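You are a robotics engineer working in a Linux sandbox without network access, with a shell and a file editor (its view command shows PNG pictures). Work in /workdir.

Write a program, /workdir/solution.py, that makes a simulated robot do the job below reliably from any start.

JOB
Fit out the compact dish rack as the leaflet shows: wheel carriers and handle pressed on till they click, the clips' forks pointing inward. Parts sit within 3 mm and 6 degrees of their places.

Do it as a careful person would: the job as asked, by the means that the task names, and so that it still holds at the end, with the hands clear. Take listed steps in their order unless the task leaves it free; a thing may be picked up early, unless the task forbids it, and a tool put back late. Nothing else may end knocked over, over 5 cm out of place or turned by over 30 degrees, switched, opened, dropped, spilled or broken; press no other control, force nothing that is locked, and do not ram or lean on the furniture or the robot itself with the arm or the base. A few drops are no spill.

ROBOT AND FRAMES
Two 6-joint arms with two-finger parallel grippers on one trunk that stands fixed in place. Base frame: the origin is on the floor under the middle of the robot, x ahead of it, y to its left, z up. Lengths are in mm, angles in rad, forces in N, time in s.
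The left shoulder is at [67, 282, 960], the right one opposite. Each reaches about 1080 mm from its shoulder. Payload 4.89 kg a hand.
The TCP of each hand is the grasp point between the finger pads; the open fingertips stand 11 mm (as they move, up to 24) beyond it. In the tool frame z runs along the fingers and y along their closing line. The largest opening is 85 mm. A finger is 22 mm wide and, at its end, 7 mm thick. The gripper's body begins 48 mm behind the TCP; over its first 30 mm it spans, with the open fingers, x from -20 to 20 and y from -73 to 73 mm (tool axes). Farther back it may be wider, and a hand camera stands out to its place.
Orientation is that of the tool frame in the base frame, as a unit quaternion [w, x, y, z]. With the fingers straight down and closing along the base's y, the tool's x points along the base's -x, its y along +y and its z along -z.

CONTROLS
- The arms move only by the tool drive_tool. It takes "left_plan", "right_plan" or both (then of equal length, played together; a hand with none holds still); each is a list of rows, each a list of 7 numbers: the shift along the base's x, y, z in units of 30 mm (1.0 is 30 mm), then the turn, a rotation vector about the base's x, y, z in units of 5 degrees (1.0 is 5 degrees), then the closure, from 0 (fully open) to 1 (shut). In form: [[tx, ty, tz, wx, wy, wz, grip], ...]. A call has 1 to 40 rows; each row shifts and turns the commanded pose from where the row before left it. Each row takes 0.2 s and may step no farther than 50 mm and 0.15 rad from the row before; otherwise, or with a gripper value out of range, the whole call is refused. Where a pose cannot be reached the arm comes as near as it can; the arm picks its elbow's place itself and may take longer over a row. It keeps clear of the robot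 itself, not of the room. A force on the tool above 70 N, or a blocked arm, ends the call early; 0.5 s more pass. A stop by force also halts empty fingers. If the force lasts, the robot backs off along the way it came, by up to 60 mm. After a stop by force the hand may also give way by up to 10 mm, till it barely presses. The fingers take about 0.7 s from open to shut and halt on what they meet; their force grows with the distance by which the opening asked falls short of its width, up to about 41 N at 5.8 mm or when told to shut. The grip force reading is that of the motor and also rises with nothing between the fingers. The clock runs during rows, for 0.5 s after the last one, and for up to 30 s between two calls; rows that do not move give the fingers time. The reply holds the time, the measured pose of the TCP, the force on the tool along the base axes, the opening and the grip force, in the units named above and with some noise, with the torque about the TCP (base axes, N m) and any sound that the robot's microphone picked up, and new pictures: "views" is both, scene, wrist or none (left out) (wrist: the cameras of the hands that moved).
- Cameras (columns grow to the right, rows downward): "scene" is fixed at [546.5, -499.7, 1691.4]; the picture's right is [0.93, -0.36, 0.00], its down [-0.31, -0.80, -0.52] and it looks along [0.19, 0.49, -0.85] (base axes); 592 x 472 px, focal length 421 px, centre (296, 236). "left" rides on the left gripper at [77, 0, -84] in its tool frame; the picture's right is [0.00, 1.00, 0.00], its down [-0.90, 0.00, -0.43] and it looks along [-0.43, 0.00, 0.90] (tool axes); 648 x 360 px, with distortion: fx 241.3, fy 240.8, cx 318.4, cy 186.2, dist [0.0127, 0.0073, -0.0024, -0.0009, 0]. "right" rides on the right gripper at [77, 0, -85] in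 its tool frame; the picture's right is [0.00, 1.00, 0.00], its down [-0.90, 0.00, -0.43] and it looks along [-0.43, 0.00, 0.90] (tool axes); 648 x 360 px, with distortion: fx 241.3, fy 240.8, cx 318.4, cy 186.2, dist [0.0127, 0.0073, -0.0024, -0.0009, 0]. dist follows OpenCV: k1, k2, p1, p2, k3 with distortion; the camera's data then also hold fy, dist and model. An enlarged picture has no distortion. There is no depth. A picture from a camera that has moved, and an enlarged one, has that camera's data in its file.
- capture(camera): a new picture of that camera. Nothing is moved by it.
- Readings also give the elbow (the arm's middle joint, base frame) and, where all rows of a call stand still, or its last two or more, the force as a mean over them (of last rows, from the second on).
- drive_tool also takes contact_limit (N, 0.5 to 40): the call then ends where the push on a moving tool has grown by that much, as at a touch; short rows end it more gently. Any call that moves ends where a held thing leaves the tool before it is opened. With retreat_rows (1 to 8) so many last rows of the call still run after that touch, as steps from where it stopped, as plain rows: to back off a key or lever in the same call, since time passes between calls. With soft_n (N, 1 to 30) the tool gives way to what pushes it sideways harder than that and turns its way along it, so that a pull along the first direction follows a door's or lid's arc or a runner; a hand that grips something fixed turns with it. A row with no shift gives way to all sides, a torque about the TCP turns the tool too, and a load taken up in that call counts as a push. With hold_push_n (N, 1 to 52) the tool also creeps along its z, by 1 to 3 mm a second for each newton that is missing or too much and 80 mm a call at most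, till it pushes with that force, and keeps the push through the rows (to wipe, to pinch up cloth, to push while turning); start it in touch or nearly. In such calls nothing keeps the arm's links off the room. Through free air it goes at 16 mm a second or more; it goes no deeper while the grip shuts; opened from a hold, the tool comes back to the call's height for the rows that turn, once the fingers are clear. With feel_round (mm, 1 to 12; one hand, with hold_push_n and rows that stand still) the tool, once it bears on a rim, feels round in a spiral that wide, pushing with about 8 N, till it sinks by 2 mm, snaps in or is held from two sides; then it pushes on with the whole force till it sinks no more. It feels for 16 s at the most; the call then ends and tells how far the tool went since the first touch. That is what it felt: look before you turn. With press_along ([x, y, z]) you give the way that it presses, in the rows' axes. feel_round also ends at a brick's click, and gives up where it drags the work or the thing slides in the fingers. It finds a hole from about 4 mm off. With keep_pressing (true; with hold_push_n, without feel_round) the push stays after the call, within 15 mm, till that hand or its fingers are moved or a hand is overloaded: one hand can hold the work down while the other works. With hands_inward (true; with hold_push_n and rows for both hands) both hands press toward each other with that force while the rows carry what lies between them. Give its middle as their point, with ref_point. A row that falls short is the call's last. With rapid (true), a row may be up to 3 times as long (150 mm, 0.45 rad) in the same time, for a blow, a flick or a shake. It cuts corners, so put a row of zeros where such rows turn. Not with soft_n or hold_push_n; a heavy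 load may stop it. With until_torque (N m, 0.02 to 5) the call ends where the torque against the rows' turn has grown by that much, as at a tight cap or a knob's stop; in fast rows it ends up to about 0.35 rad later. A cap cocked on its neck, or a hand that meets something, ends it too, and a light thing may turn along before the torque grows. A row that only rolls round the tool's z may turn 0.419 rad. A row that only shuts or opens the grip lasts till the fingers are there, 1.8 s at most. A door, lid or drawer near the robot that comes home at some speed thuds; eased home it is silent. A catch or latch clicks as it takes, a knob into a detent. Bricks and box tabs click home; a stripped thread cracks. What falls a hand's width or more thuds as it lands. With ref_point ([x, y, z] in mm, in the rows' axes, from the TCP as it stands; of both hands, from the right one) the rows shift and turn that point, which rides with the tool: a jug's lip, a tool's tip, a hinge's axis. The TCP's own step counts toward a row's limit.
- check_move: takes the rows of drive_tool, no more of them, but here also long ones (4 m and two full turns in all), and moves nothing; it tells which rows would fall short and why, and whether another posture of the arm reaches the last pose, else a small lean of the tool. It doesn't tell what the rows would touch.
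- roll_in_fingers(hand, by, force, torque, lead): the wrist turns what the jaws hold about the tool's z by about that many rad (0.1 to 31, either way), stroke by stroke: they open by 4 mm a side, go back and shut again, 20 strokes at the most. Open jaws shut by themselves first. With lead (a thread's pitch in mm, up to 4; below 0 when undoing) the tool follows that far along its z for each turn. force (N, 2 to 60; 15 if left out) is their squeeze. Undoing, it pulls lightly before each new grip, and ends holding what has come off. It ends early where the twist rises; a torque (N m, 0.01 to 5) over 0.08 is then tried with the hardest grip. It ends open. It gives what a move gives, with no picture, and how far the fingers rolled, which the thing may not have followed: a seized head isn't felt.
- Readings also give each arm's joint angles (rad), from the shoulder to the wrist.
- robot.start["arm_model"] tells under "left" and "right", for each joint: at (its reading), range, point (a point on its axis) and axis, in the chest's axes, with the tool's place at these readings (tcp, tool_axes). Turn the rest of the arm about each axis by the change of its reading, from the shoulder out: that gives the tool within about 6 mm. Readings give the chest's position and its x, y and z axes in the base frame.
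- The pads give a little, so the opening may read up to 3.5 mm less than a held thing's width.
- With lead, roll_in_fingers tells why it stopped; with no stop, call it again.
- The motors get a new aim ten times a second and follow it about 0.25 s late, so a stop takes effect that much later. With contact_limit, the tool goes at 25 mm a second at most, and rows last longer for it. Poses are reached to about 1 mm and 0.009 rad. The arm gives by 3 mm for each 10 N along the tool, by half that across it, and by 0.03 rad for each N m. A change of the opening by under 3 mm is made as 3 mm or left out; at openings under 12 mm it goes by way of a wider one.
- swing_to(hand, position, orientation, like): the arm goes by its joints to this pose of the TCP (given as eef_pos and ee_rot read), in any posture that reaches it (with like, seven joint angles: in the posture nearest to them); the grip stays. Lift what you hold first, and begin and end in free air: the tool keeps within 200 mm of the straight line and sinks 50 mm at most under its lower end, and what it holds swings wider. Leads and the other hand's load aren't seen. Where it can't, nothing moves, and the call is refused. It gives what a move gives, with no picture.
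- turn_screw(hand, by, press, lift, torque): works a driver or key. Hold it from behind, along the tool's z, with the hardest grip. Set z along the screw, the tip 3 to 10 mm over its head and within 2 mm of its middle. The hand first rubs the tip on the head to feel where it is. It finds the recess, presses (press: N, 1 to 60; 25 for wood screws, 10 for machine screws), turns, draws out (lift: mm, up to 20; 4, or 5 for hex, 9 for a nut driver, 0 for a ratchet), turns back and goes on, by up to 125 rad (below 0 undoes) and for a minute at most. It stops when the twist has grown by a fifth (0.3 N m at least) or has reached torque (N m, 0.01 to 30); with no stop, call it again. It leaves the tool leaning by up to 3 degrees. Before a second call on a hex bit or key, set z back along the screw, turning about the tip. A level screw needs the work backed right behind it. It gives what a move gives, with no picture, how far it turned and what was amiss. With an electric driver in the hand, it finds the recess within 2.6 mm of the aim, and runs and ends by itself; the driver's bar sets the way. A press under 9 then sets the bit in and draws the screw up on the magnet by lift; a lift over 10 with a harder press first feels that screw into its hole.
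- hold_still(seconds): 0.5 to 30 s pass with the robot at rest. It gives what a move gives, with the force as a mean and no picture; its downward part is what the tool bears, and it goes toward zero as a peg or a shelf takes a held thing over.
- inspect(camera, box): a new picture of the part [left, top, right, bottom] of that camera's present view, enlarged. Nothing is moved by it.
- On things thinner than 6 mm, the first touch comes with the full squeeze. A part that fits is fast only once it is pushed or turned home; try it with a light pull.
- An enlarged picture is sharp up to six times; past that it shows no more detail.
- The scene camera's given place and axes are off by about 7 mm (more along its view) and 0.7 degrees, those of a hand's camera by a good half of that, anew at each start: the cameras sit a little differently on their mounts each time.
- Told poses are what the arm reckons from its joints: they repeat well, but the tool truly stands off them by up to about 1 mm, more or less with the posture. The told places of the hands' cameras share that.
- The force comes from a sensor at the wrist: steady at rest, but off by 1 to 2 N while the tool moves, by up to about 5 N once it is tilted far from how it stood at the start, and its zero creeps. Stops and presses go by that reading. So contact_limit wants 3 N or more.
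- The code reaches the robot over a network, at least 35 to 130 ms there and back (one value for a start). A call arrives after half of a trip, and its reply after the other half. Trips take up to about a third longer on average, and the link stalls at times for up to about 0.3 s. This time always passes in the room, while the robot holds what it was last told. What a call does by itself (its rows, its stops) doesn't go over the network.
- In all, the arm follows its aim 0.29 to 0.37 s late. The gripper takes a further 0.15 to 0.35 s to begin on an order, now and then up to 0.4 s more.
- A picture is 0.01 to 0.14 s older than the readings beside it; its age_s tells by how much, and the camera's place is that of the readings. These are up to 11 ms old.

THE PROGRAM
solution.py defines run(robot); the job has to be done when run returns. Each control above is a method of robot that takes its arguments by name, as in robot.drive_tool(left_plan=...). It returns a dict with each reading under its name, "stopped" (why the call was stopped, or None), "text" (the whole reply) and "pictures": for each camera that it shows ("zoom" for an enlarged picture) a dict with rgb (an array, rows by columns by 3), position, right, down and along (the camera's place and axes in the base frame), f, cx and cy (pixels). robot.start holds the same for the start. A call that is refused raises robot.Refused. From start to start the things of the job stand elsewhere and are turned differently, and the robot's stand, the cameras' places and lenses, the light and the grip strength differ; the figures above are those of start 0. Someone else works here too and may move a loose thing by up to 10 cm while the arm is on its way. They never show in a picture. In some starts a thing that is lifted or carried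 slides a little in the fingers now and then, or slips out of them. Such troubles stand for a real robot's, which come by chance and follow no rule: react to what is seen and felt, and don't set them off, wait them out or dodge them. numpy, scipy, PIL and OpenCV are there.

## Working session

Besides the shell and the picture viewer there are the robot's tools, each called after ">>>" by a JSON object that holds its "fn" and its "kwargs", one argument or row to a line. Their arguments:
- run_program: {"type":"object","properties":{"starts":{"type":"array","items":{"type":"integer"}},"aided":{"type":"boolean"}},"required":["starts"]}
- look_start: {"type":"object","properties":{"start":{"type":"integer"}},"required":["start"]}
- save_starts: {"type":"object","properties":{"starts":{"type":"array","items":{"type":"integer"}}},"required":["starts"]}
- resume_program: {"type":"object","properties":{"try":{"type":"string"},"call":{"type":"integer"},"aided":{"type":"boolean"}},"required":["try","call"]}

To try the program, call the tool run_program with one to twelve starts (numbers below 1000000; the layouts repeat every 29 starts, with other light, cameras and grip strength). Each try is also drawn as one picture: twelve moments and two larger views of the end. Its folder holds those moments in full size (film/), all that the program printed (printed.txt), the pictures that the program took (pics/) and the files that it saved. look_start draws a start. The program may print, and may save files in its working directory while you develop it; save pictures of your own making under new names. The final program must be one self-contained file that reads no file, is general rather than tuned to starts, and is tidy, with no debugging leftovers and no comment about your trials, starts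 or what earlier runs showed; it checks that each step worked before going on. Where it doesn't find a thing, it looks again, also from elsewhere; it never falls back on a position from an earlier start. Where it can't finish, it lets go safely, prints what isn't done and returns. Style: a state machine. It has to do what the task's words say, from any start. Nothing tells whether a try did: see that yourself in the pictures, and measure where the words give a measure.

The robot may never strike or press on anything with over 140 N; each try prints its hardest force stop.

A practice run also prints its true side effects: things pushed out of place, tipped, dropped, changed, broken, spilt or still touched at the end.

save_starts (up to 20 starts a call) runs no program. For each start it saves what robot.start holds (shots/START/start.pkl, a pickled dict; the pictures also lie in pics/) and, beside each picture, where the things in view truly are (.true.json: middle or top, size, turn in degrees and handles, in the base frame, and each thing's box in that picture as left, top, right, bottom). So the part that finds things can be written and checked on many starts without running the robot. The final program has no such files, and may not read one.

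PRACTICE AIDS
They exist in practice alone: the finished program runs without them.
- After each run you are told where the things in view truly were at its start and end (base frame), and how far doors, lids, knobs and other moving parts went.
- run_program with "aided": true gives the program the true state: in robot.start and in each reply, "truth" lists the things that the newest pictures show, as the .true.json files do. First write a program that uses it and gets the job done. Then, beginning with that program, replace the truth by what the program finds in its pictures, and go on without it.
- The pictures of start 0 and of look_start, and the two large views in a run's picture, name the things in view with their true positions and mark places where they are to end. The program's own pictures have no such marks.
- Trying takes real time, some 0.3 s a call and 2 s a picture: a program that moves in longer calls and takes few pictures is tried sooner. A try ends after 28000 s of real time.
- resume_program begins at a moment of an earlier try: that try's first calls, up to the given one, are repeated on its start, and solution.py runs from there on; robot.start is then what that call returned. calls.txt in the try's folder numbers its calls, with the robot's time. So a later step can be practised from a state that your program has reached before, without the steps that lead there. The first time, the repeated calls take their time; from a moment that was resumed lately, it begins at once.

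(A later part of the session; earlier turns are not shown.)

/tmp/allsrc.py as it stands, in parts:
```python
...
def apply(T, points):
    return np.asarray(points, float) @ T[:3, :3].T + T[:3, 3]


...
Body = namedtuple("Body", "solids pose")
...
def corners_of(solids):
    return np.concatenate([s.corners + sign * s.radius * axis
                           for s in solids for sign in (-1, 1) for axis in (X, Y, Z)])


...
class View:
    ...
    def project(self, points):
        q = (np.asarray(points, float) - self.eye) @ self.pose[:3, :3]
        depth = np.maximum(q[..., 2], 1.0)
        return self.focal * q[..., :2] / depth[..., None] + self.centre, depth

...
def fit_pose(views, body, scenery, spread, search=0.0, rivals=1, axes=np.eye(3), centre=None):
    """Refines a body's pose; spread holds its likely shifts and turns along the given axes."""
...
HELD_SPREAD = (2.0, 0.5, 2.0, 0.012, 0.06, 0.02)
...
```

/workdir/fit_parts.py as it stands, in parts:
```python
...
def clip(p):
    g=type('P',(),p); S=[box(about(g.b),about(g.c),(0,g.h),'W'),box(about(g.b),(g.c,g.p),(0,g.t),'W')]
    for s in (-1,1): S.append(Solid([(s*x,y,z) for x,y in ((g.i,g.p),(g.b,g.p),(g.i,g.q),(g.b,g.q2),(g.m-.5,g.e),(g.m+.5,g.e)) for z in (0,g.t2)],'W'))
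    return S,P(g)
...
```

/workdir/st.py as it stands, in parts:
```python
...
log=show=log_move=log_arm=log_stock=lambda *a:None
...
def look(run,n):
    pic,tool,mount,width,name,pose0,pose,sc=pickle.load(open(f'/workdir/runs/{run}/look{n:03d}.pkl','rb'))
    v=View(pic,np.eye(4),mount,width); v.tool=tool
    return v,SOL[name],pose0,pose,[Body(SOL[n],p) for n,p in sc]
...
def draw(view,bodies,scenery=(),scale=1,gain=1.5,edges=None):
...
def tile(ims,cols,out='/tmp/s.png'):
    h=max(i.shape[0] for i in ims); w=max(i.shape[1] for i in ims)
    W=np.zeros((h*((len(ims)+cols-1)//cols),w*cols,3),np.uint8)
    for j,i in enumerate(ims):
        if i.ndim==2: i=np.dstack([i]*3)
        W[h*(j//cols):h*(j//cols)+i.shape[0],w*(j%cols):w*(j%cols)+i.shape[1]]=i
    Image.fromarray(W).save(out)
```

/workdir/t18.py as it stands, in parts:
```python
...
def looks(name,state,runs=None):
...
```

```bash
cd /workdir && cat src/c_shapes.py
```

```text
# ---------------------------------------------------------------- shapes
# Every shape stands on its origin with z up, as it does in the finished rack.

BOTH = (-1, 1)
PEG_ROWS = (-38.8, 1.2, 41.2, 81.2, 121.2)
POSTS = (21.1, 101.1)
GROOVES = (-47.2, 0.0, 47.2)


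def rack_shape():
    solids = [box(about(130.5), about(163.8), (0, 19.7), "wood")]
    for s in BOTH:
        for z in (22, 64.9, 97.7):
            solids += [rod((118 * s, -141, z), (118 * s, 141, z), 2, "wire"),
                       rod((-105, 154.2 * s, z), (105, 154.2 * s, z), 2, "wire")]
        solids += [rod((118 * s, y, 32), (118 * s, y, 97), 2, "wire") for y in range(-140, 141, 40)]
        solids += [rod((x, 154.2 * s, 32), (x, 154.2 * s, 97), 2, "wire") for x in (-85, -30, 30, 85)]
        solids += [rod((30 * s, -144, 22), (30 * s, 144, 22), 2, "wire"),
                   box((76.4 * s, 102.5 * s), (-145, 139), (24, 27.8), "dark"),
                   box((96 * s, 101 * s), (-139, -80), (27.8, 40), "dark", traced=False),
                   box((76.4 * s, 96 * s), (-144.3, -139.3), (27.8, 40), "dark", traced=False),
                   box((76.4 * s, 96 * s), (-79.5, -74.5), (27.8, 40), "dark", traced=False),
                   box((120.5 * s, 130.5 * s), about(105), (19.7, 26), "wood", traced=False),
                   box(about(12), (156.5 * s, 163.8 * s), (19.7, 26), "wood", traced=False)]
        for t in BOTH:
            solids += [box(about(12, 64 * s), (152.4 * t, 188 * t), (31.6, 31.7), "steel"),
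                       box(about(11.2, 64 * s), (153 * t, 187.2 * t), (22, 31), "table", traced=False),
                       box(about(7, 64 * s), about(2, 180 * t), (31.7, 47.7), "steel", traced=False)]
    solids += [rod((-108, y, 22.5), (108, y, 22.5), 2, "wire") for y in range(-140, 141, 40)]
    for y in POSTS:
        solids += [box(about(9.8, 118), about(9.8, y), (93.7, 103.7), "dark", 0.8),
                   box(about(3.5, 118), about(3.5, y), (103.7, 119.7), "dark", 0.8)]
    return solids + [box(about(6.7, -118), about(44), (101.6, 101.7), "steel"),
                     box(about(6.2, -118), about(43.5), (94, 101), "table", traced=False),
                     box(about(2, -118), about(24.7), (101.7, 117.7), "steel", traced=False)]


def carrier_shape():
    solids = [box(about(9.8), about(18), (16, 34.5), "grey"), box(about(9.9), about(18), (34, 46), "grey", 1.5)]
    angles = np.radians(np.arange(0, 360, 15))
    for s in BOTH:
        solids.append(Solid([(x, 34.7 * s + 16 * np.cos(a), 16 + 16 * np.sin(a))
                             for x in about(6.5) for a in angles], "white"))
        solids += [box((7.3 * t, 9.8 * t), (17.5 * s, 39.6 * s), (13.2, 23.8), "grey") for t in BOTH]
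    return solids


def tine_shape():
    solids = [box(about(6), about(16), (4, 64), "blue", 1.5), rod((0, -77, 8.2), (0, 77, 8.2), 2.5, "wire")]
    for s in BOTH:
        solids.append(box(about(12), about(8, 85 * s), (0, 14), "blue", 0.5))
        solids += [rod((0, y * s, 10), (0, y * s, 60.5), 1.8, "wire") for y in (34.4, 51.6, 68.8)]
    return solids


def basket_shape():
    solids = [box(about(28), about(94), (0, 3), "dark", traced=False)]
    for s in BOTH:
        solids += [box((26 * s, 29 * s), about(95), (74.9, 75), "grey"),
                   box(about(29), (92 * s, 95 * s), (74.9, 75), "grey"),
                   box((26 * s, 29 * s), about(95), (0, 74.9), "dark"),
                   box(about(29), (92 * s, 95 * s), (0, 74.9), "dark")]
        solids += [box((22 * s, 26 * s), about(5, y), (3, 73), "dark", traced=False) for y in GROOVES]
    return solids


def divider_shape():
    return [box(about(1.5), about(25.5), (0, 72), "pale"), box(about(3), about(16), (72, 92), "white", 1)]


def clip_shape():
    prong = ((4.2, 26), (9.9, 26), (3.4, 42), (9.9, 46), (7.7, 49.7), (8.3, 49.7))
    return ([box(about(10), about(10), (0, 18), "white", 0.5), box(about(10), (10, 26), (0, 5), "white", 0.5),
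             box(about(3.8), about(3.8), (18, 18.05), "hole"), box(about(4.3), about(4.3), (-0.05, 0), "hole")]
            + [Solid([(x * s, y, z) for x, y in prong for z in (0, 5)], "white") for s in BOTH])


def handle_shape():
    return ([box(about(9), about(55), (0, 28), "blue", 0.5), box(about(2.5), about(25), (-0.05, 0), "slot", traced=False)]
            + [box((9 * s, 9.2 * s), about(46.3), (6, 21.1), "steel") for s in BOTH])


def holder_shape():
    return [box(about(60), about(34), (0, 26), "wood")]


def fingertip(width):
    """How far the fingertips stand beyond the TCP at this opening."""
    return np.sqrt(57.15 ** 2 - (width / 2 - 5) ** 2) - 32.3


def finger_shape(width):
    """Both fingers in the tool frame. Each pad has a light strip on the side that faces the camera."""
    tip, solids = fingertip(width), []
    profile = [(s * x, tip - z) for s in BOTH for x, z in ((11, 37), (11, 3.5), (10, 1), (7.5, 0))]
    for s in BOTH:
        def across(near, far):
            return s * (width / 2 - 0.4 + near), s * (width / 2 - 0.4 + far)

        solids += [Solid([(x, y, z) for x, z in profile for y in across(0, 7)], "black"),
                   box((11, 11.05), across(0, 7), (tip - 37, tip - 2.5), "grey"),
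                   box(about(8), across(6, 14), (tip - 40, tip - 5), "black", traced=False),
                   box(about(8), across(-1.5, 18), (tip - 60, tip - 38), "black", traced=False),
                   box(about(15), across(3, 38), (-70, tip - 43), "black", traced=False)]
    return solids


RACK, HOLDER = rack_shape(), holder_shape()

# Only its slot and a seam tell the handle from one that is turned over. Each: middle, half length, half width.
HANDLE_MARKS = ([((0, 0, 0), 20 * Y, 7 * X)] + [((0, 55 * t, 18), 6 * X, 4.5 * Z) for t in BOTH]
                + [((9 * s, 51 * t, 18), 2 * Y, 4.5 * Z) for s in BOTH for t in BOTH])
TURNED_OVER = frame(turn(Y, 180), (0, 0, 28))
HOLDER_SLOTS = [frame(None, (x, 0, 5)) for x in (-40, 0, 40)]


def skin(front, back, pitch):
    """Points on the faces of a piece that tapers between two rectangles, each (x span, y span, z)."""
    (front_low, front_high), (back_low, back_high) = [np.array([x, y, (z, z)], float).T for x, y, z in (front, back)]
    sizes = np.maximum(np.abs(front_high - front_low), np.abs(back_high - back_low)) + abs(back[2] - front[2]) * Z
    shares = np.stack(np.meshgrid(*[np.linspace(0, 1, int(np.ceil(n / pitch)) + 1) for n in sizes]), axis=-1).reshape(-1, 3)
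    shares = shares[(shares[:, :2] % 1 == 0).any(axis=1) | (shares[:, 2] == 0)]
    depth = shares[:, 2:]
    return (front_low + shares * (front_high - front_low)) * (1 - depth) + (back_low + shares * (back_high - back_low)) * depth


@functools.lru_cache(maxsize=None)
def hand_points(width, opening):
    """Points on the hand, in the tool frame, that cover its fingers from this opening down to this width."""
    tip, inner, outer = fingertip(width), width / 2 + 0.8, opening / 2
    pad, backing = (inner, outer + 7), (outer + 7, outer + 13.5)
    finger = np.concatenate([
        skin((about(8), pad, tip), (about(11), pad, tip - 3.2), 4),
        skin((about(11), pad, tip - 7), (about(11), pad, tip - 38), 6),
        skin((about(7.5), backing, tip - 6), (about(8), backing, tip - 38), 8),
        skin((about(15), (inner, outer + 20), tip - 39), (about(16), (inner, outer + 36), tip - 47), 8),
        skin((about(16), (inner, outer + 37), tip - 54), (about(22), (0, 79), -62), 12)])
    return np.concatenate([
        finger, finger * (1, -1, 1),
        skin((about(22), about(79), -70), (about(24), about(79), -100), 15),
        skin((about(38), about(40), -85), (about(42), about(42), -230), 22),
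        skin(((-60, -35), about(30), -84), ((-60, -35), about(30), -128), 15),
        skin(((62, 97), about(18), -83), ((40, 106), about(18), -124), 15)])
```

```bash
cd /workdir && cat t17.py t18.py; cat > t29.py <<'E'
import sys
from st import *
ims=[]
for a in sys.argv[2:]:
    run,n=a.split(':'); v,sol,p0,p,sc=look(run,int(n))
    sca=float(sys.argv[1])
    b=Body(sol,p0); px=v.project(apply(p0,corners_of(sol)))[0]
    lo=np.clip(px.min(0)-45,0,v.size).astype(int); hi=np.clip(px.max(0)+45,0,v.size).astype(int)
    for bodies in ([],[Body(sol,p0)],[Body(sol,p)]):
        im=draw(v,bodies,sc,int(sca),edges=True); s=int(sca)
        ims.append(im[lo[1]*s:hi[1]*s,lo[0]*s:hi[0]*s])
tile(ims,6)
E
python3 t29.py 2 016_start14:51 016_start15:54 016_start6:48 016_start14:43; python3 -c "
from PIL import Image; print(Image.open('/tmp/s.png').size)"
```

```text
from st import *
run=sys.argv[1]; ims=[]
for n in map(int,sys.argv[3:]):
    v,so,p0,p,sc=look(run,n); im=draw(v,[Body(so,p)],sc,scale=float(sys.argv[2]),edges=True); cv2.putText(im,str(n),(5,15),0,.5,(255,255,0)); ims.append(im)
tile(ims,2 if float(sys.argv[2])<1.5 else 1)
from st import *
import re
def looks(name,state,runs=None):
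    out=[]
    for f in sorted(glob.glob('runs/01[34]_start*/log.txt')) if runs is None else runs:
        st=None
        for l in open(f):
            if '==' in l: st=l.split()[-1]
            m=re.search(r'look#(\d+) (.*?) shift',l)
            if m and m.group(2)==name and st==state: out.append((f.split('/')[1],int(m.group(1))))
    return out
if __name__=='__main__':
  L=looks('divider','sight'); print(len(L)); ims=[]
  for run,n in L[::2][:16]:
    v,so,p0,p,sc=look(run,n); im=draw(v,[Body(so,p)],sc,scale=2,edges=True)
    q=v.project(apply(p,[[0,25.5,0],[0,-25.5,0]]))[0]; q=q[q[:,1].argmin()]*2
    x,y=int(q[0]),int(q[1]); im=np.pad(im,((60,400),(60,60),(0,0)))[y+30:y+420,x+20:x+100].copy(); cv2.putText(im,run[9:]+'#%d'%n,(2,12),0,.4,(255,255,0)); ims.append(im)
  tile(ims,16)
(1356, 1244)
```

View /tmp/s.png

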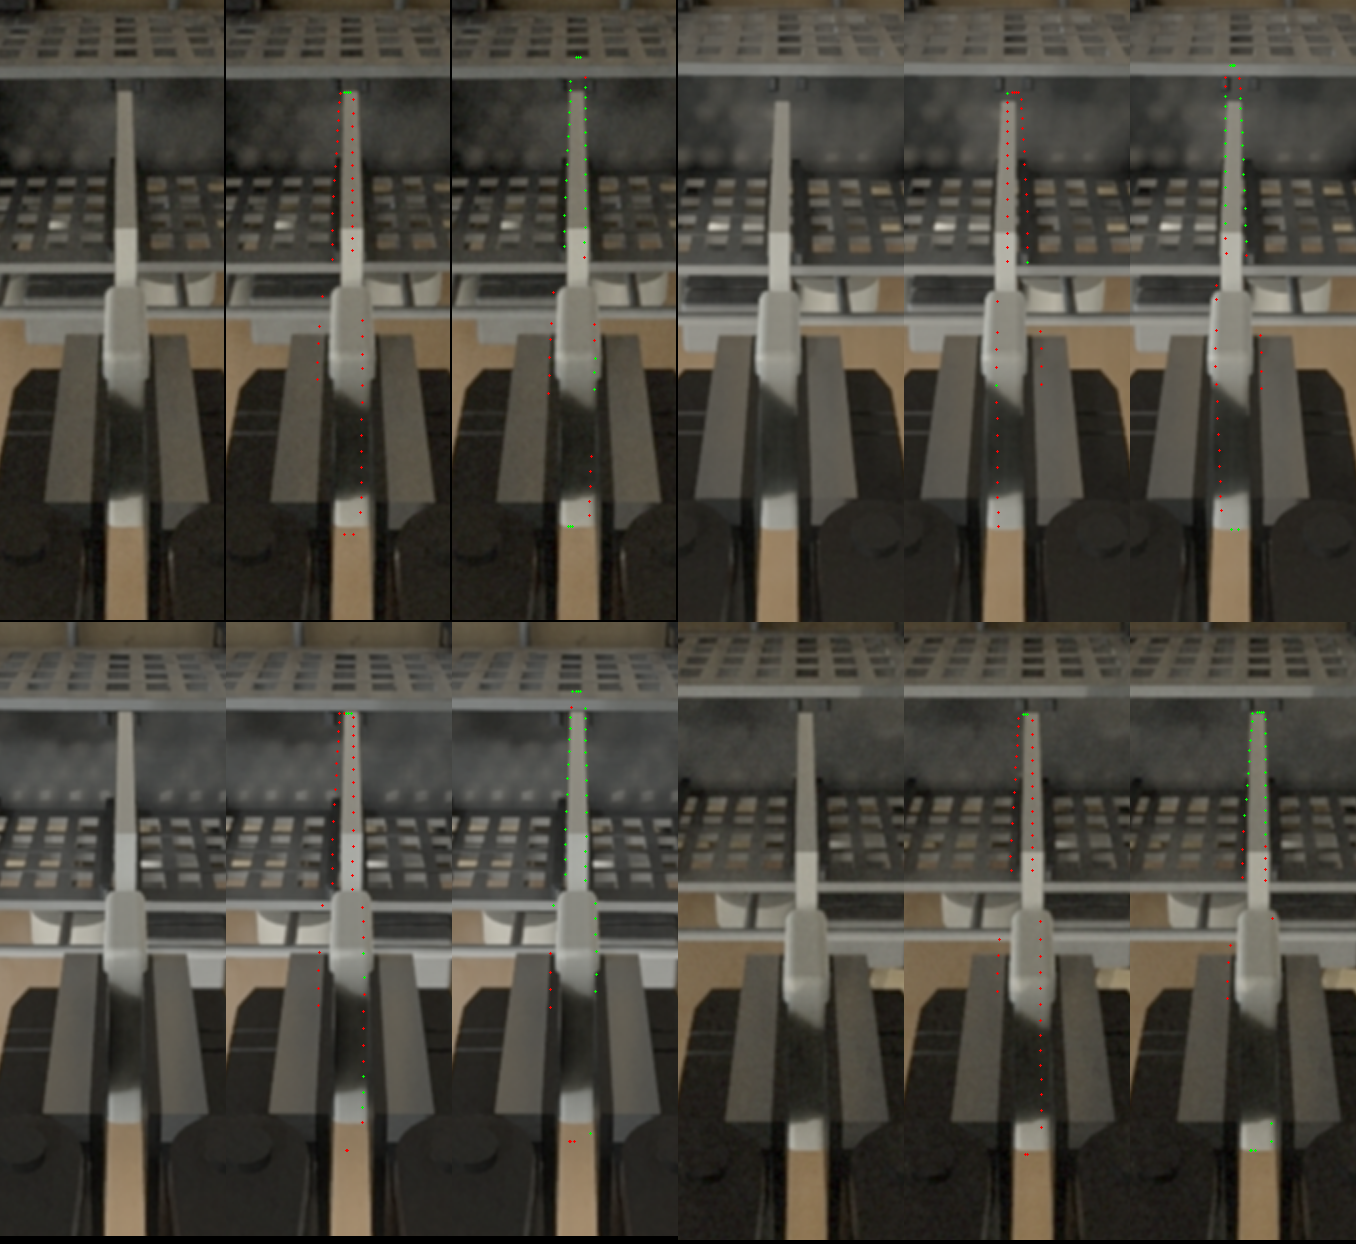

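```bash
cd /workdir && python3 t17.py 016_start2 1 7 8 9 10 12 18
```

```text
(no output)
```

View /tmp/s.png

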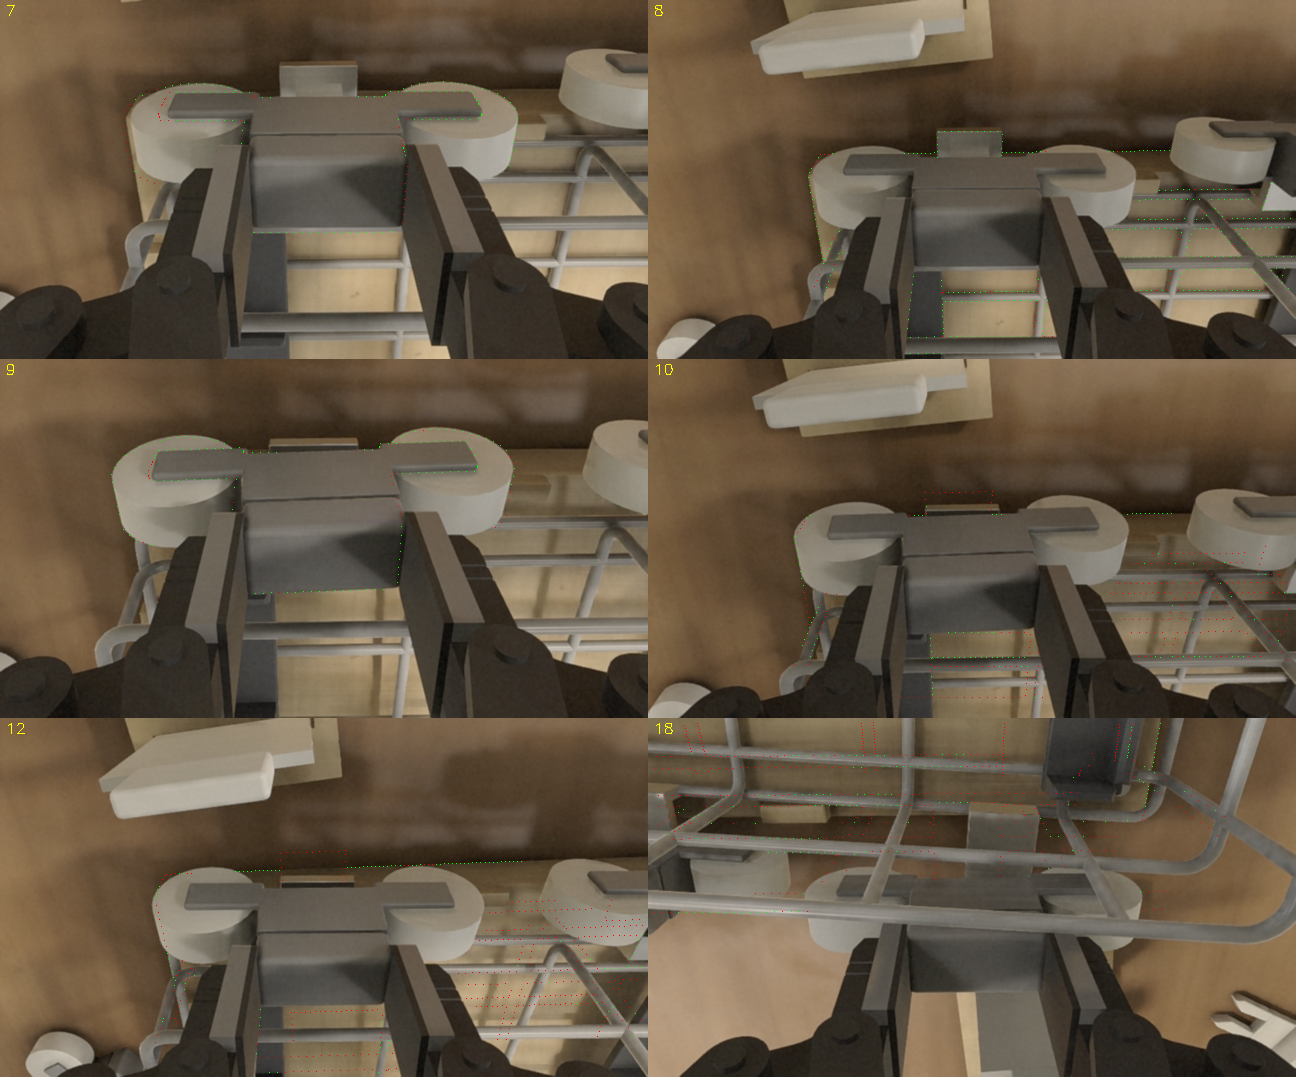

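```bash
cd /workdir && cat > t30.py <<'E'
# in-hand looks: tight vs loose
from st import *
import re
from t18 import looks
runs=sorted(glob.glob('runs/016_start*/log.txt'))
def outcome(run,n):
    L=open(f'runs/{run}/log.txt').read().split('\n')
    i=[k for k,l in enumerate(L) if f'look#{n} ' in l][0]
    first='shut off' in L[i-2]
    for l in L[i+1:i+6]:
        m=re.search(r'     (in|set) off \[(.*?)\]',l)
        if m: return first,m.group(1),np.array(m.group(2).split(),float)
    return first,None,None
for name in sys.argv[1].split(','):
  for run,n in looks(name,'carry',runs):
    if run=='016_start2' and n>7: continue
    v,so,p0,p,sc=look(run,n); first,tag,off=outcome(run,n)
    ax=dict(axes=v.tool[:3,:3],centre=v.tool[:3,3]); b=Body(so,p0)
    out=[]
    for spread,search,riv in (((0.6,0.6,0.5,0.012,0.012,0.02),2.5,1),(HELD_SPREAD,10,5)):
        q,f=fit_pose([v],b,sc,spread,search,riv,**ax); out.append('%s %.2f/%d'%(np.array2string(f.values*(1,1,1,57,57,57),formatter={'float':lambda x:'%4.1f'%x}),f.support,f.count))
    print(run[9:].rjust(2),str(n).rjust(2),'F' if first else ' ',*out,tag,None if off is None else off[2])
E
OMP_NUM_THREADS=1 python3 t30.py "divider,wheel carrier"
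```

```text
14 43 F [ 0.1  0.6  0.1 -0.7  0.1  0.2] 0.70/40 [ 0.3  0.4  0.5 -0.7 -0.0  0.1] 0.70/42 in 0.13
14 47 F [-0.0  0.8  0.1 -0.1 -0.3  0.8] 0.98/47 [ 0.2  0.6  0.5 -0.2 -0.6  1.0] 0.98/47 in 0.54
14 51 F [ 0.1  0.7  0.0 -0.1  0.1  0.8] 0.83/43 [ 0.3  0.5 -0.6 -0.2  4.9  0.9] 0.71/52 in 71.06
14 53   [ 0.0  0.5 -0.0 -0.1  0.2  0.4] 0.61/49 [-1.5  0.4 -0.5 -0.0 -6.3  0.5] 0.75/42 in 69.95
14 54   [ 0.0  0.1  0.0  0.4  0.0 -0.0] 0.93/42 [ 1.3  0.2  1.3  0.4  1.8 -0.1] 0.93/43 in 69.95
15 50 F [-0.1 -0.7 -0.0  0.1 -0.2 -0.5] 0.89/44 [ 0.4 -0.5  0.6  0.1 -0.7 -0.8] 0.91/45 in 1.51
15 54 F [ 0.0 -0.8  0.0  0.2  0.0 -1.0] 0.65/46 [ 0.4 -0.5  0.6  0.4 -0.2 -1.0] 0.51/50 in 71.45
15 56   [-0.0  0.1 -0.0 -0.3  0.0  0.4] 0.30/52 [-0.7  0.0 -0.6 -0.4 -0.8  0.4] 0.37/52 in 69.79
15 58   [-0.0 -0.0 -0.0 -0.2  0.0  0.2] 0.27/51 [-0.9 -0.1 -0.9 -0.2 -0.9  0.2] 0.33/51 in 69.23
15 59   [-0.1 -0.3 -0.0 -0.4 -0.1 -0.2] 0.77/43 [ 1.2 -0.2  0.7 -0.4  4.2 -0.2] 0.77/47 in 69.23
15 61   [ 0.0  0.4  0.0 -0.3 -0.0  0.6] 0.68/50 [-0.1  0.4  0.2 -0.3 -0.2  0.7] 0.68/50 in 17.42
15 64 F [-0.0  0.1 -0.0 -0.0 -0.0  0.1] 0.84/56 [-0.8  0.0 -0.2  0.0 -4.0  0.1] 0.93/47 in 2.61
15 69 F [ 0.1 -0.8  0.1  0.2  0.1 -0.4] 0.80/56 [-0.7 -0.6 -0.2  0.3 -3.3 -0.6] 0.90/54 in 2.88
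 5 52 F [ 0.0 -0.2 -0.0 -0.3 -0.0 -0.4] 0.86/51 [ 0.3 -0.2  0.5 -0.3 -1.7 -0.6] 0.99/50 in 2.14
 5 56 F [-0.2 -0.7 -0.0  0.0 -0.4 -0.8] 1.00/53 [ 0.1 -0.5 -0.2  0.1 -0.7 -0.9] 0.96/52 in 2.95
 5 60 F [ 0.0 -0.8  0.0  0.4  0.0 -0.6] 0.86/49 [-0.1 -0.6 -0.2  0.5 -1.0 -0.7] 0.90/51 in 3.07
 6 48 F [ 0.0  0.7  0.0 -0.1  0.0  0.8] 0.84/46 [-0.1  0.5 -0.0 -0.2  0.1  0.9] 0.82/46 in 75.92
 6 50   [ 0.0 -0.1  0.0  0.2  0.0 -0.4] 0.33/45 [ 0.4 -0.1 -0.4  0.2  3.8 -0.4] 0.51/46 in 74.7
 6 52   [-0.1  0.2 -0.1 -0.0 -0.1 -0.1] 0.37/52 [-0.2  0.2 -0.2 -0.0 -0.2 -0.0] 0.39/52 in 1.84
 6 53   [-0.2 -0.0 -0.1  0.2 -0.1 -0.1] 0.62/42 [ 0.1  0.1  0.8  0.3 -4.2 -0.0] 0.84/43 in 1.84
 6 57 F [-0.0  0.9 -0.0 -0.1 -0.0  0.9] 0.81/45 [-0.2  0.6 -0.0 -0.3  0.3  1.1] 0.64/48 in 68.34
 6 61 F [-0.2  0.8 -0.0 -0.3 -0.4  0.9] 0.98/42 [-0.1  0.6  0.0 -0.4 -0.8  1.1] 0.98/42 in 0.86
 8 47 F [ 0.0 -0.7  0.1  0.0 -0.2 -0.8] 0.84/43 [ 0.2 -0.3  0.3  0.3 -0.4 -0.7] 0.65/48 in 0.65
 8 51 F [-0.5  0.0 -0.2  0.0 -0.6 -0.0] 1.00/47 [-0.5 -0.0 -0.5  0.0 -0.8 -0.0] 1.00/47 in 1.25
 8 55 F [-0.4 -0.0 -0.2 -0.2 -0.5  0.1] 0.95/44 [-0.5 -0.0 -0.5 -0.2 -0.6  0.0] 0.98/43 in 1.64
 9 53 F [-0.1  0.6  0.1 -0.8 -0.4  0.4] 0.85/53 [-0.0  0.5  0.4 -0.9 -0.7  0.4] 0.87/53 in 1.03
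 9 57 F [-0.0 -0.4 -0.0  0.1  0.0 -0.3] 0.76/55 [-0.5 -0.3 -0.5  0.2 -2.0 -0.5] 0.93/55 in 1.84
 9 61 F [-0.2  0.7 -0.0 -0.7 -0.4  0.6] 0.81/44 [ 0.0  0.4  0.6 -0.8 -0.8  0.7] 0.84/42 in 0.8
14  1 F [-0.4  0.1 -0.1  0.3 -0.6  0.3] 0.73/131 [-0.3  0.1 -0.2  0.3 -0.8  0.3] 0.75/131 in 5.45
14  5 F [ 0.9 -0.4  0.4  0.3  0.1  0.1] 0.93/152 [ 1.9 -0.3  0.1  0.4 -1.0  0.2] 0.95/151 in 5.63
14  9 F [ 0.7 -0.4  0.2  0.4  0.1  0.1] 0.94/150 [ 1.8 -0.3 -0.2  0.4 -1.0  0.1] 0.96/152 in 4.66
14 13 F [ 1.4  0.1  0.8  0.1  0.0 -0.4] 0.88/180 [ 1.6  0.1  1.0  0.1 -0.4 -0.4] 0.88/180 set -1.65
14 15 F [-0.1 -0.2  0.1  0.5 -0.6  0.1] 0.76/126 [ 0.3 -0.2 -0.0  0.5 -1.2  0.2] 0.82/121 in 5.32
15  1 F [ 0.0 -0.4  0.3  0.4 -0.5  0.4] 0.94/100 [ 0.4 -0.3  0.4  0.5 -1.1  0.4] 0.94/102 in 3.93
15  5 F [-1.1 -0.4 -0.2  0.5 -0.3  0.6] 0.96/86 [-1.4 -0.4 -0.2  0.5  0.0  0.7] 0.83/102 set -1.37
15  7 F [-0.5  0.2  0.2 -0.2 -1.0 -0.0] 0.94/149 [-0.4  0.1  0.4 -0.2 -1.4 -0.0] 0.95/149 in 5.3
15 11 F [ 0.1 -0.3  0.2  0.3 -0.2 -0.2] 0.87/164 [ 0.5 -0.2  0.3  0.3 -0.9 -0.2] 0.88/164 set -1.55
15 13 F [ 0.7  0.1  0.4 -0.2  0.1 -0.2] 0.82/102 [ 1.6  0.1  0.5 -0.2 -1.1 -0.2] 0.92/103 in 5.78
15 17 F [-0.9  0.8  0.0 -0.2  0.0  0.1] 0.97/104 [-1.4  0.7  0.5 -0.3 -0.1  0.1] 0.97/104 set -1.29
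15 19 F [-0.0 -0.4  0.4  0.4 -0.3 -0.5] 0.88/162 [ 0.2 -0.3  0.5  0.5 -0.8 -0.4] 0.88/163 set -1.52
15 21 F [ 0.8  0.2  0.5 -0.2  0.3 -0.2] 0.80/104 [ 1.5  0.1  0.8 -0.2 -0.8 -0.2] 0.89/105 in 5.63
 2  1 F [-0.3 -0.1  0.0  0.1 -0.9  0.1] 0.92/117 [-0.1 -0.1 -0.0  0.1 -1.3  0.1] 0.92/115 in 4.72
 2  5 F [ 1.3 -0.2  0.8  0.2  0.4  0.3] 0.94/162 [ 1.9 -0.2  1.0  0.2 -0.6  0.3] 0.94/162 set -0.88
 2  7 F [ 1.2 -0.1  0.5 -0.0  0.9  0.1] 0.50/160 [ 1.7  0.3  2.6 -0.4 -0.7 -0.1] 0.73/160 in 8.57
 5  1 F [ 0.1 -0.2  0.4  0.1 -0.6 -0.1] 0.94/150 [ 0.5 -0.1  0.4  0.1 -1.1 -0.0] 0.93/151 in 4.88
 5  5 F [ 0.1 -0.7  0.3  1.2 -0.3  0.6] 0.83/113 [-0.0 -0.6  1.0  1.1 -0.8  0.5] 0.85/111 in 5.39
 5  9 F [ 1.2 -0.1  0.6  0.0  0.0  0.0] 0.96/164 [ 2.1 -0.1  0.5  0.0 -1.1  0.0] 0.96/164 set -1.63
 5 11 F [ 0.6  0.1  0.2 -0.2 -0.1  0.2] 0.72/123 [ 1.5  0.1 -0.2 -0.3 -0.9  0.2] 0.74/129 in 5.24
 5 18 F [ 0.2  0.9 -0.0 -0.3  0.1  0.9] 0.97/101 [ 0.4  0.8 -0.5 -0.4  0.5  0.7] 0.95/100 set 0.15
 5 20 F [ 0.8 -0.3  0.5  0.4  0.3 -0.2] 0.91/158 [ 1.3 -0.2  0.6  0.4 -0.4 -0.2] 0.92/158 set -0.31
 5 22 F [ 0.1  0.1  0.3 -0.3 -0.3 -0.2] 0.79/116 [ 0.5  0.2  0.3 -0.3 -0.9 -0.2] 0.85/111 in 4.01
 6  1 F [ 1.1  0.0  0.6  0.0  0.2 -0.3] 0.92/149 [ 2.1  0.0  0.5  0.0 -1.1 -0.3] 0.96/150 in 5.4
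 6  5 F [-0.4  0.0  0.1 -0.7 -0.8 -0.2] 0.71/130 [-0.6 -0.0  0.6 -0.5 -0.9 -0.1] 0.72/127 in 4.82
 6  9 F [ 1.8  0.3  0.7 -0.3  0.7  0.3] 0.90/169 [ 2.4  0.2  0.6 -0.4 -0.2  0.3] 0.91/165 set -1.02
 6 11 F [ 0.4 -0.5  0.5  0.9 -0.3  0.3] 0.83/119 [ 1.0 -0.5  0.5  0.9 -1.2  0.3] 0.92/116 in 4.96
 6 16 F [ 0.9 -0.6  0.1  0.4  0.3 -0.2] 0.83/154 [ 1.2 -0.5 -0.3  0.5 -0.1 -0.1] 0.84/154 set -0.97
 6 18 F [ 0.1 -0.1  0.3  0.6 -0.4  0.4] 0.83/116 [ 0.6 -0.1  0.1  0.7 -0.9  0.4] 0.88/116 in 5.6
 8  1 F [-0.8 -0.1 -0.1  0.1 -1.0  0.0] 0.95/150 [-0.7 -0.1 -0.1  0.1 -1.3  0.0] 0.95/150 in 5.57
 8  5 F [-0.1 -0.3  0.3  0.9 -0.5  0.5] 0.82/134 [-0.5 -0.4  1.0  0.8 -0.6  0.3] 0.83/133 in 5.24
 8  9 F [-0.8  0.0 -0.4 -0.1 -0.9 -0.1] 0.69/91 [-0.5  0.0 -0.7 -0.1 -1.3 -0.0] 0.68/91 in 5.18
 8 13 F [ 1.3 -0.5  0.5  0.4  0.6  0.4] 0.93/181 [ 1.5 -0.4  0.5  0.5  0.3  0.4] 0.94/178 set 0.08
 8 15 F [ 0.5  0.6  0.4 -0.8 -0.2 -0.3] 0.85/131 [ 0.5  0.4  1.0 -0.7 -0.6 -0.2] 0.82/128 in 5.01
 9  1 F [-0.1  1.0  0.1 -1.2 -0.7 -0.6] 0.90/162 [ 0.5  0.6 -0.2 -1.4 -1.2 -0.8] 0.91/164 in 4.71
 9  5 F [ 2.3  0.4  1.0 -0.2  1.2 -0.5] 0.85/181 [ 2.6  0.3  1.3 -0.3  0.7 -0.5] 0.86/181 set -0.26
 9  7 F [ 0.8  0.1  0.4 -0.1  0.0  0.1] 0.97/103 [ 1.5  0.1  0.4 -0.1 -0.9  0.1] 0.99/102 in 5.25
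 9 11 F [-1.3  1.7 -0.0 -0.4 -0.0 -0.4] 0.96/181 [-1.8  1.5  0.8 -0.4  0.7 -0.3] 0.90/180 set 0.01
 9 13 F [ 2.1 -0.2  1.0  0.3  1.1 -0.3] 0.86/166 [ 2.9 -0.2  1.1  0.3 -0.2 -0.2] 0.96/167 set -0.35
 9 15 F [ 0.1  0.8  0.2 -0.6 -0.6 -0.3] 0.90/164 [ 0.7  0.6 -0.0 -0.8 -1.2 -0.4] 0.88/162 in 5.54
 9 19 F [-1.0  0.2 -0.4 -0.3 -0.1  1.2] 0.92/76 [-1.6  0.3 -0.4 -0.3  1.4  0.6] 0.85/75 set 0.38
 9 21 F [ 0.7  0.4  0.3 -0.3  0.4  0.1] 0.46/168 [ 0.5  0.7  2.2 -0.7 -0.7 -0.2] 0.64/159 set 0.19
 9 23 F [ 1.3  0.6  0.6 -0.7  0.7 -0.3] 0.75/118 [ 1.8  0.3  1.0 -0.7 -0.1 -0.3] 0.81/117 in 2.95
```

```bash
cd /workdir && grep -H -B7 -A3 "left the tool" runs/01[3-6]_start*/log.txt | grep -E "MOVE|left the tool|shut off|== (carry|lift|sight|insert)" | cut -c6-190; echo; grep -h "look#.* \(rack\|basket\) shift" runs/016_start{14,15,5,6,8,9}/log.txt | awk '{print $3, $(NF-2)}' | sort | uniq -c | awk '{printf "%s:%s(%s) ", $2,$3,$1}'
```

```text
014_start10/log.txt-[473] MOVE divider left r1(719,-295) > S2 w32 tilt 44/45 cost 10.0
014_start10/log.txt-[483]     shut off [-0.61  0.28 -0.51] 0.3deg F [1.  1.1 1.5] w 31.9  
014_start10/log.txt-[484] == carry
014_start10/log.txt:[485] TROUBLE the left hand didn't get where it should: stopped in row 4 (left hand): the held thing left the tool; the commanded pose is now the measured one
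014_start10/log.txt-[511] MOVE divider left r1(706,-269) > S2 w32 tilt 44/45 cost 10.0
014_start10/log.txt-[519]     shut off [-0.46  0.34  0.46] 0.3deg F [1.8 1.3 0.8] w 31.9  
014_start10/log.txt-[520] == carry
014_start10/log.txt:[521] TROUBLE the left hand didn't get where it should: stopped in row 31 (left hand): the held thing left the tool; the commanded pose is now the measured one
014_start7/log.txt-[272] MOVE basket right r0(883,-397) > S0 w3 tilt 0/0 cost 0.3
014_start7/log.txt-[280]     shut off [ 0.36 -0.15 -0.23] 0.3deg F [ 1.  -0.5  0.3] w 2.8  
014_start7/log.txt-[281] == carry
014_start7/log.txt:[282]     HEARD thud stopped in row 8 (right hand): the held thing left the tool; the commanded pose is now the measured one
014_start7/log.txt:[282] TROUBLE the right hand didn't get where it should: stopped in row 8 (right hand): the held thing left the tool; the commanded pose is now the measured one
016_start2/log.txt-[350] == carry
016_start2/log.txt-[357] == carry
016_start2/log.txt:[358]     HEARD thud stopped in row 36 (right hand): the held thing left the tool; the commanded pose is now the measured one
016_start2/log.txt-[455] MOVE wheel carrier left r0(687,522) > S0 w36 tilt 0/0 cost 1.7
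016_start2/log.txt-[464]     shut off [-0.82  0.3  -0.  ] 0.4deg F [-0.6 -0.2  0.2] M [ 0.05 -0.1  -0.01] w 36.0  
016_start2/log.txt-[465] == carry
016_start2/log.txt:[466]     HEARD thud stopped in row 24 (left hand): the held thing left the tool; the commanded pose is now the measured one
016_start2/log.txt-[608] == carry
016_start2/log.txt:[609]     HEARD thud stopped in row 13 (right hand): the held thing left the tool; the commanded pose is now the measured one
016_start6/log.txt-[182] MOVE tine row left r0(752,352) > S0 w12 tilt 0/0 cost 0.3
016_start6/log.txt-[190]     shut off [-0.06  0.46 -0.15] 0.3deg F [0.  1.2 0.8] M [-0.2  0.   0. ] w 11.9  
016_start6/log.txt-[191] == carry
016_start6/log.txt:[192]     HEARD thud stopped in row 8 (left hand): the held thing left the tool; the commanded pose is now the measured one
016_start9/log.txt-[301] MOVE tine row left r0(1057,322) > S4 w32 tilt 30/30 cost 6.7
016_start9/log.txt-[308]     shut off [ 0.06 -0.07  1.34] 0.4deg F [1.5 1.3 2.2] M [-0.12  0.08 -0.08] w 32.0  
016_start9/log.txt-[309] == carry
016_start9/log.txt:[310]     HEARD thud stopped in row 8 (left hand): the held thing left the tool; the commanded pose is now the measured one

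basket:0.67(2) basket:0.68(1) basket:0.69(2) basket:0.70(2) basket:0.71(1) basket:0.73(3) basket:0.74(2) basket:0.75(3) basket:0.76(1) basket:0.77(6) basket:0.78(3) basket:0.79(5) basket:0.80(2) basket:0.83(1) basket:0.84(1) basket:0.85(1) basket:0.86(2) basket:0.88(2) basket:0.89(1) basket:0.91(1) basket:0.95(1) rack:0.63(1) rack:0.64(1) rack:0.65(3) rack:0.66(4) rack:0.68(5) rack:0.69(1) rack:0.70(5) rack:0.71(3) rack:0.72(9) rack:0.73(6) rack:0.74(6) rack:0.75(6) rack:0.76(3) rack:0.77(5) rack:0.79(7) rack:0.80(2) rack:0.81(3) rack:0.82(1) rack:0.83(1) rack:0.84(1) rack:0.87(2) rack:0.88(2) rack:0.92(1) 
```

```bash
cd /workdir && for s in 8 15 6 9; do echo "### $s"; grep -B9 -A9 "TROUBLE" runs/016_start$s/log.txt | grep -v "probe off\|== \(grasp\|release\|approach\|choose\|recover\|verify\)" | grep -v divider | cut -c1-200; done
```

```text
### 8
[209]     look#33 tine row shift [ 0.31  0.12 -0.53] rot [-0.08  0.03 -0.21] support 0.97 n 120
[209] MOVE tine row left r0(962,51) > S4 w32 tilt 15/15 cost 6.0
[211]     look#34 tine row shift [ 0.77 -0.85 -0.75] rot [-0.04 -0.03  0.08] support 0.82 n 324
[214]     down off [0.39 0.78 3.54] 0.3deg F [-0.4  0.   5.7] M [0.04 0.08 0.  ] w 37.2  
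[214] TROUBLE the fingers met something above the tine row
[216] == survey
[239]   fitted tine row 2 1.3 0.81 892
[239]   fitted tine row 3 1.5 0.81 974
[239]   fitted wheel carrier 0 1.4 0.89 363
[239]   fitted tine row 1 1.2 0.78 854
[239]   fitted tine row 0 1.1 0.77 766
[239]   fitted wheel carrier 1 1.2 0.88 380
[239]   fitted wheel carrier 2 0.8 0.85 265
### 15
[440] == insert
[441]     look#60 basket shift [-0.5  -0.52 -0.93] rot [-0.06 -0.01  0.12] support 0.77 n 450
[445]     in off [ 0.14  0.46 69.23] 0.3deg F [0.7 0.4 0.6] M [-0.05  0.01  0.01] w 6.1 contact 
[465]     felt off [-0.86 -4.74 66.73] 1.4deg F [ 0.1 -1.4  8.7] M [-0.22 -0.13  0.02] w 6.1  
[468] == carry
[470] == set_down
[474]     in off [ 0.45  0.03 17.42] 0.3deg F [-0.5 -0.5  1.7] M [ 0.08 -0.03  0.01] w 6.1 contact 
--
[611]     look#81 clip shift [ 0.03  0.51 -0.2 ] rot [-0.01  0.18 -0.06] support 0.82 n 84
[611] MOVE handle left r1(689,311) > r5(675,-426) w28 tilt 45/45 cost 12.5
[613]     look#82 handle shift [ 0.92 -0.13 -0.67] rot [-0.   -0.01 -0.01] support 0.96 n 207
[617]     down off [0.08 0.93 0.11] 0.3deg F [0.4 1.  1.6] M [-0.06 -0.1   0.04] w 38.0  
[618]     table off [ 0.28  0.83 -0.69] 0.3deg F [0.6 1.1 2.5] M [-0.09 -0.12  0.06] w 38.4 contact 
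[620]     shut off [0.08 0.63 1.21] 0.3deg F [0.3 1.  1.1] M [-0.06 -0.06  0.04] w 0.0  
[620] TROUBLE the fingers missed the handle
[623] == survey
[646]   fitted wheel carrier 0 1.1 0.84 287
[646]   fitted tine row 1 1.4 0.82 937
[646]   fitted tine row 2 1.4 0.79 981
[646]   fitted wheel carrier 1 1.1 0.86 291
[646]   fitted tine row 3 2.0 0.85 995
[646]   fitted wheel carrier 2 1.3 0.83 316
[646]   fitted tine row 0 1.1 0.82 930
### 6
[107]     pressed off [-0.24 -0.16  0.56] 0.4deg F [-5.9  1.4 17.6] M [-0.02  0.12  0.  ] w 35.9  snap
[108]     eased off [0.26 0.04 0.56] 0.3deg F [-0.3  0.9  1. ] M [-0.07 -0.06 -0.03] w 35.9  
[112]     look#13 wheel carrier shift [0.88 0.31 1.09] rot [0.03 0.51 0.08] support 0.88 n 150
[112] MOVE wheel carrier right r1(1012,-130) > r1(707,-252) w30 tilt 30/30 cost 12.0
[116]     look#14 wheel carrier shift [-0.02 -0.04 -0.  ] rot [-0.    0.    0.01] support 0.00 n 154
[116] TROUBLE the wheel carrier isn't where it was seen
[118] == survey
[140]   fitted wheel carrier 1 1.0 0.76 412
[140]   fitted wheel carrier 2 1.2 0.72 347
[140]   fitted wheel carrier 0 0.9 0.82 284
[140] stock {} divi.r0^(874,-231)0.80 clip.r0(623,-368)0.80 tine.r0(986,333)0.76 tine.r0(872,371)0.76 tine.r0(800,384)0.74 divi.r0^(876,-191)0.73 tine.r0(752,352)0.71 divi.r0^(872,-270)0.70 hand.r1(65
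[140] MOVE wheel carrier right r1(1032,-203) > r0(638,-212) w36 tilt 30/60 cost 8.3
--
[182] MOVE tine row left r0(752,352) > S0 w12 tilt 0/0 cost 0.3
[184]     look#21 tine row shift [ 0.92  1.05 -0.29] rot [ 0.01 -0.01  0.04] support 0.89 n 178
[189]     down off [-0.06  0.36 -0.25] 0.3deg F [-0.1  1.2  0.6] M [-0.16 -0.01  0.  ] w 21.9  
[190]     shut off [-0.06  0.46 -0.15] 0.3deg F [0.  1.2 0.8] M [-0.2  0.   0. ] w 11.9  
[191] == carry
[192]     HEARD thud stopped in row 8 (left hand): the held thing left the tool; the commanded pose is now the measured one
[192] TROUBLE the tine row slipped out
[195] == survey
[218]   fitted wheel carrier 1 0.9 0.75 411
[218]   fitted wheel carrier 2 1.0 0.69 357
[218]   fitted wheel carrier 0 0.9 0.8 284
[218]   fitted wheel carrier 3 1.1 0.79 399
[218] stock {} divi.r0^(875,-231)0.78 tine.r0(871,371)0.77 tine.r0(799,384)0.76 tine.r0(985,333)0.75 divi.r0^(877,-191)0.75 clip.r0(623,-368)0.74 divi.r0^(872,-270)0.72 hand.r4(652,326)0.71 tine.r0(70
[218] MOVE tine row left r0(756,345) > S0 w12 tilt 0/0 cost 0.3
### 9
[301] MOVE tine row left r0(1057,322) > S4 w32 tilt 30/30 cost 6.7
[303]     look#42 tine row shift [ 0.83 -0.27 -0.62] rot [0.04 0.04 0.08] support 0.99 n 198
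[307]     down off [ 0.26 -0.17  3.14] 0.4deg F [-0.2  0.9  4.3] M [-0.18  0.01 -0.02] w 36.7  
[308]     shut off [ 0.06 -0.07  1.34] 0.4deg F [1.5 1.3 2.2] M [-0.12  0.08 -0.08] w 32.0  
[309] == carry
[310]     HEARD thud stopped in row 8 (left hand): the held thing left the tool; the commanded pose is now the measured one
[310] TROUBLE the tine row slipped out
[313] == survey
[335]   fitted tine row 1 0.4 0.81 882
[335]   fitted tine row 3 0.7 0.79 983
[335]   fitted tine row 2 0.5 0.78 914
[335]   fitted wheel carrier 3 0.9 0.83 444
[335]   fitted wheel carrier 1 1.3 0.83 382
[335]   fitted tine row 0 0.4 0.81 789
[335]   fitted wheel carrier 2 1.4 0.8 269
```

```bash
cd /workdir && awk '/\[611\] MOVE handle/{p=1} p' runs/016_start15/log.txt | grep -v "fitted\|== " | cut -c1-170; python3 - <<'E'
from st import *
ims=[]
for n in (82,83):
    v,so,p0,p,sc=look('016_start15',n); ims.append(draw(v,[Body(so,p)],sc,edges=True))
ims.append(np.array(Image.open(glob.glob('runs/016_start15/trouble62*.jpg')[0])))
tile(ims,2)
E
```

```text
[611] MOVE handle left r1(689,311) > r5(675,-426) w28 tilt 45/45 cost 12.5
[613]     look#82 handle shift [ 0.92 -0.13 -0.67] rot [-0.   -0.01 -0.01] support 0.96 n 207
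[617]     down off [0.08 0.93 0.11] 0.3deg F [0.4 1.  1.6] M [-0.06 -0.1   0.04] w 38.0  
[618]     table off [ 0.28  0.83 -0.69] 0.3deg F [0.6 1.1 2.5] M [-0.09 -0.12  0.06] w 38.4 contact 
[620]     shut off [0.08 0.63 1.21] 0.3deg F [0.3 1.  1.1] M [-0.06 -0.06  0.04] w 0.0  
[620] TROUBLE the fingers missed the handle
[646] stock {} hand.r1(733,232)0.66
[646] MOVE handle left r1(733,232) > r3(694,235) w28 tilt 45/45 cost 12.8
[649]     look#83 handle shift [ 1.67 -0.17 -0.15] rot [-0.    0.01 -0.29] support 0.98 n 155
[654]     down off [-0.42 -0.05 -0.27] 0.5deg F [ 0.4 -1.7  0. ] M [0.15 0.06 0.22] w 38.4  
[655]     table off [-0.62 -0.05 -1.07] 0.5deg F [ 1.  -1.7  0.6] M [0.16 0.08 0.24] w 38.4 contact 
[657]     shut off [-0.42  0.05  0.73] 0.5deg F [-0.5 -1.4 -0.5] M [ 0.15 -0.06  0.18] w 27.9  
[660]     look#84 handle shift [-0.32 -0.07 -0.77] rot [-0.01 -0.17 -0.13] support 0.86 n 76
[664]     set off [ 0.11  0.37 -2.99] 0.6deg F [1.  0.4 3. ] M [ 0.09 -0.05 -0.04] w 27.9 contact 
[666] MOVE handle left r3(695,236) > S0 w18 tilt 60/30 cost 6.5
[669]     look#85 handle shift [ 0.59 -1.18 -0.24] rot [ 0.02  0.   -0.41] support 0.81 n 65
[672]     down off [-0.5  -0.08  0.21] 0.2deg F [ 0.1 -1.9  1.5] M [0.29 0.15 0.09] w 27.9  
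[673]     shut off [-0.6  -0.08  0.11] 0.4deg F [ 0.1 -1.8  1.3] M [0.29 0.15 0.09] w 18.1  
[676]     look#86 handle shift [ 0.66 -2.88  2.2 ] rot [-1.8  -0.64 -1.3 ] support 0.75 n 59
[677]     look#87 rack shift [ 2.19 -1.46 -1.42] rot [-0.    0.09 -0.35] support 0.66 n 720
[679]     in off [-0.48 -0.82  2.28] 0.9deg F [-4.4 -2.2  9.6] M [-0.06 -0.01 -0.14] w 18.1  
[680]     pressed off [-0.48 -0.72  1.78] 1.1deg F [-5.6 -2.2 14.6] M [-0.11 -0.06 -0.18] w 18.1  
[681]     HEARD snap None
[681]     pressed off [-0.58 -0.72  0.48] 1.4deg F [-6.8 -1.5 17. ] M [-0.26 -0.02 -0.21] w 18.1  snap
[682]     eased off [-0.58 -0.72  0.48] 1.5deg F [-0.1 -1.2  1.8] M [ 0.25  0.02 -0.04] w 18.1  
[686]     look#88 handle shift [ 0.27 -0.71 -1.1 ] rot [0.59 0.06 0.35] support 0.99 n 96
[707] stock {} 
[709] real time 3351 cpu 188 robot time 1712.4 1719.2
```

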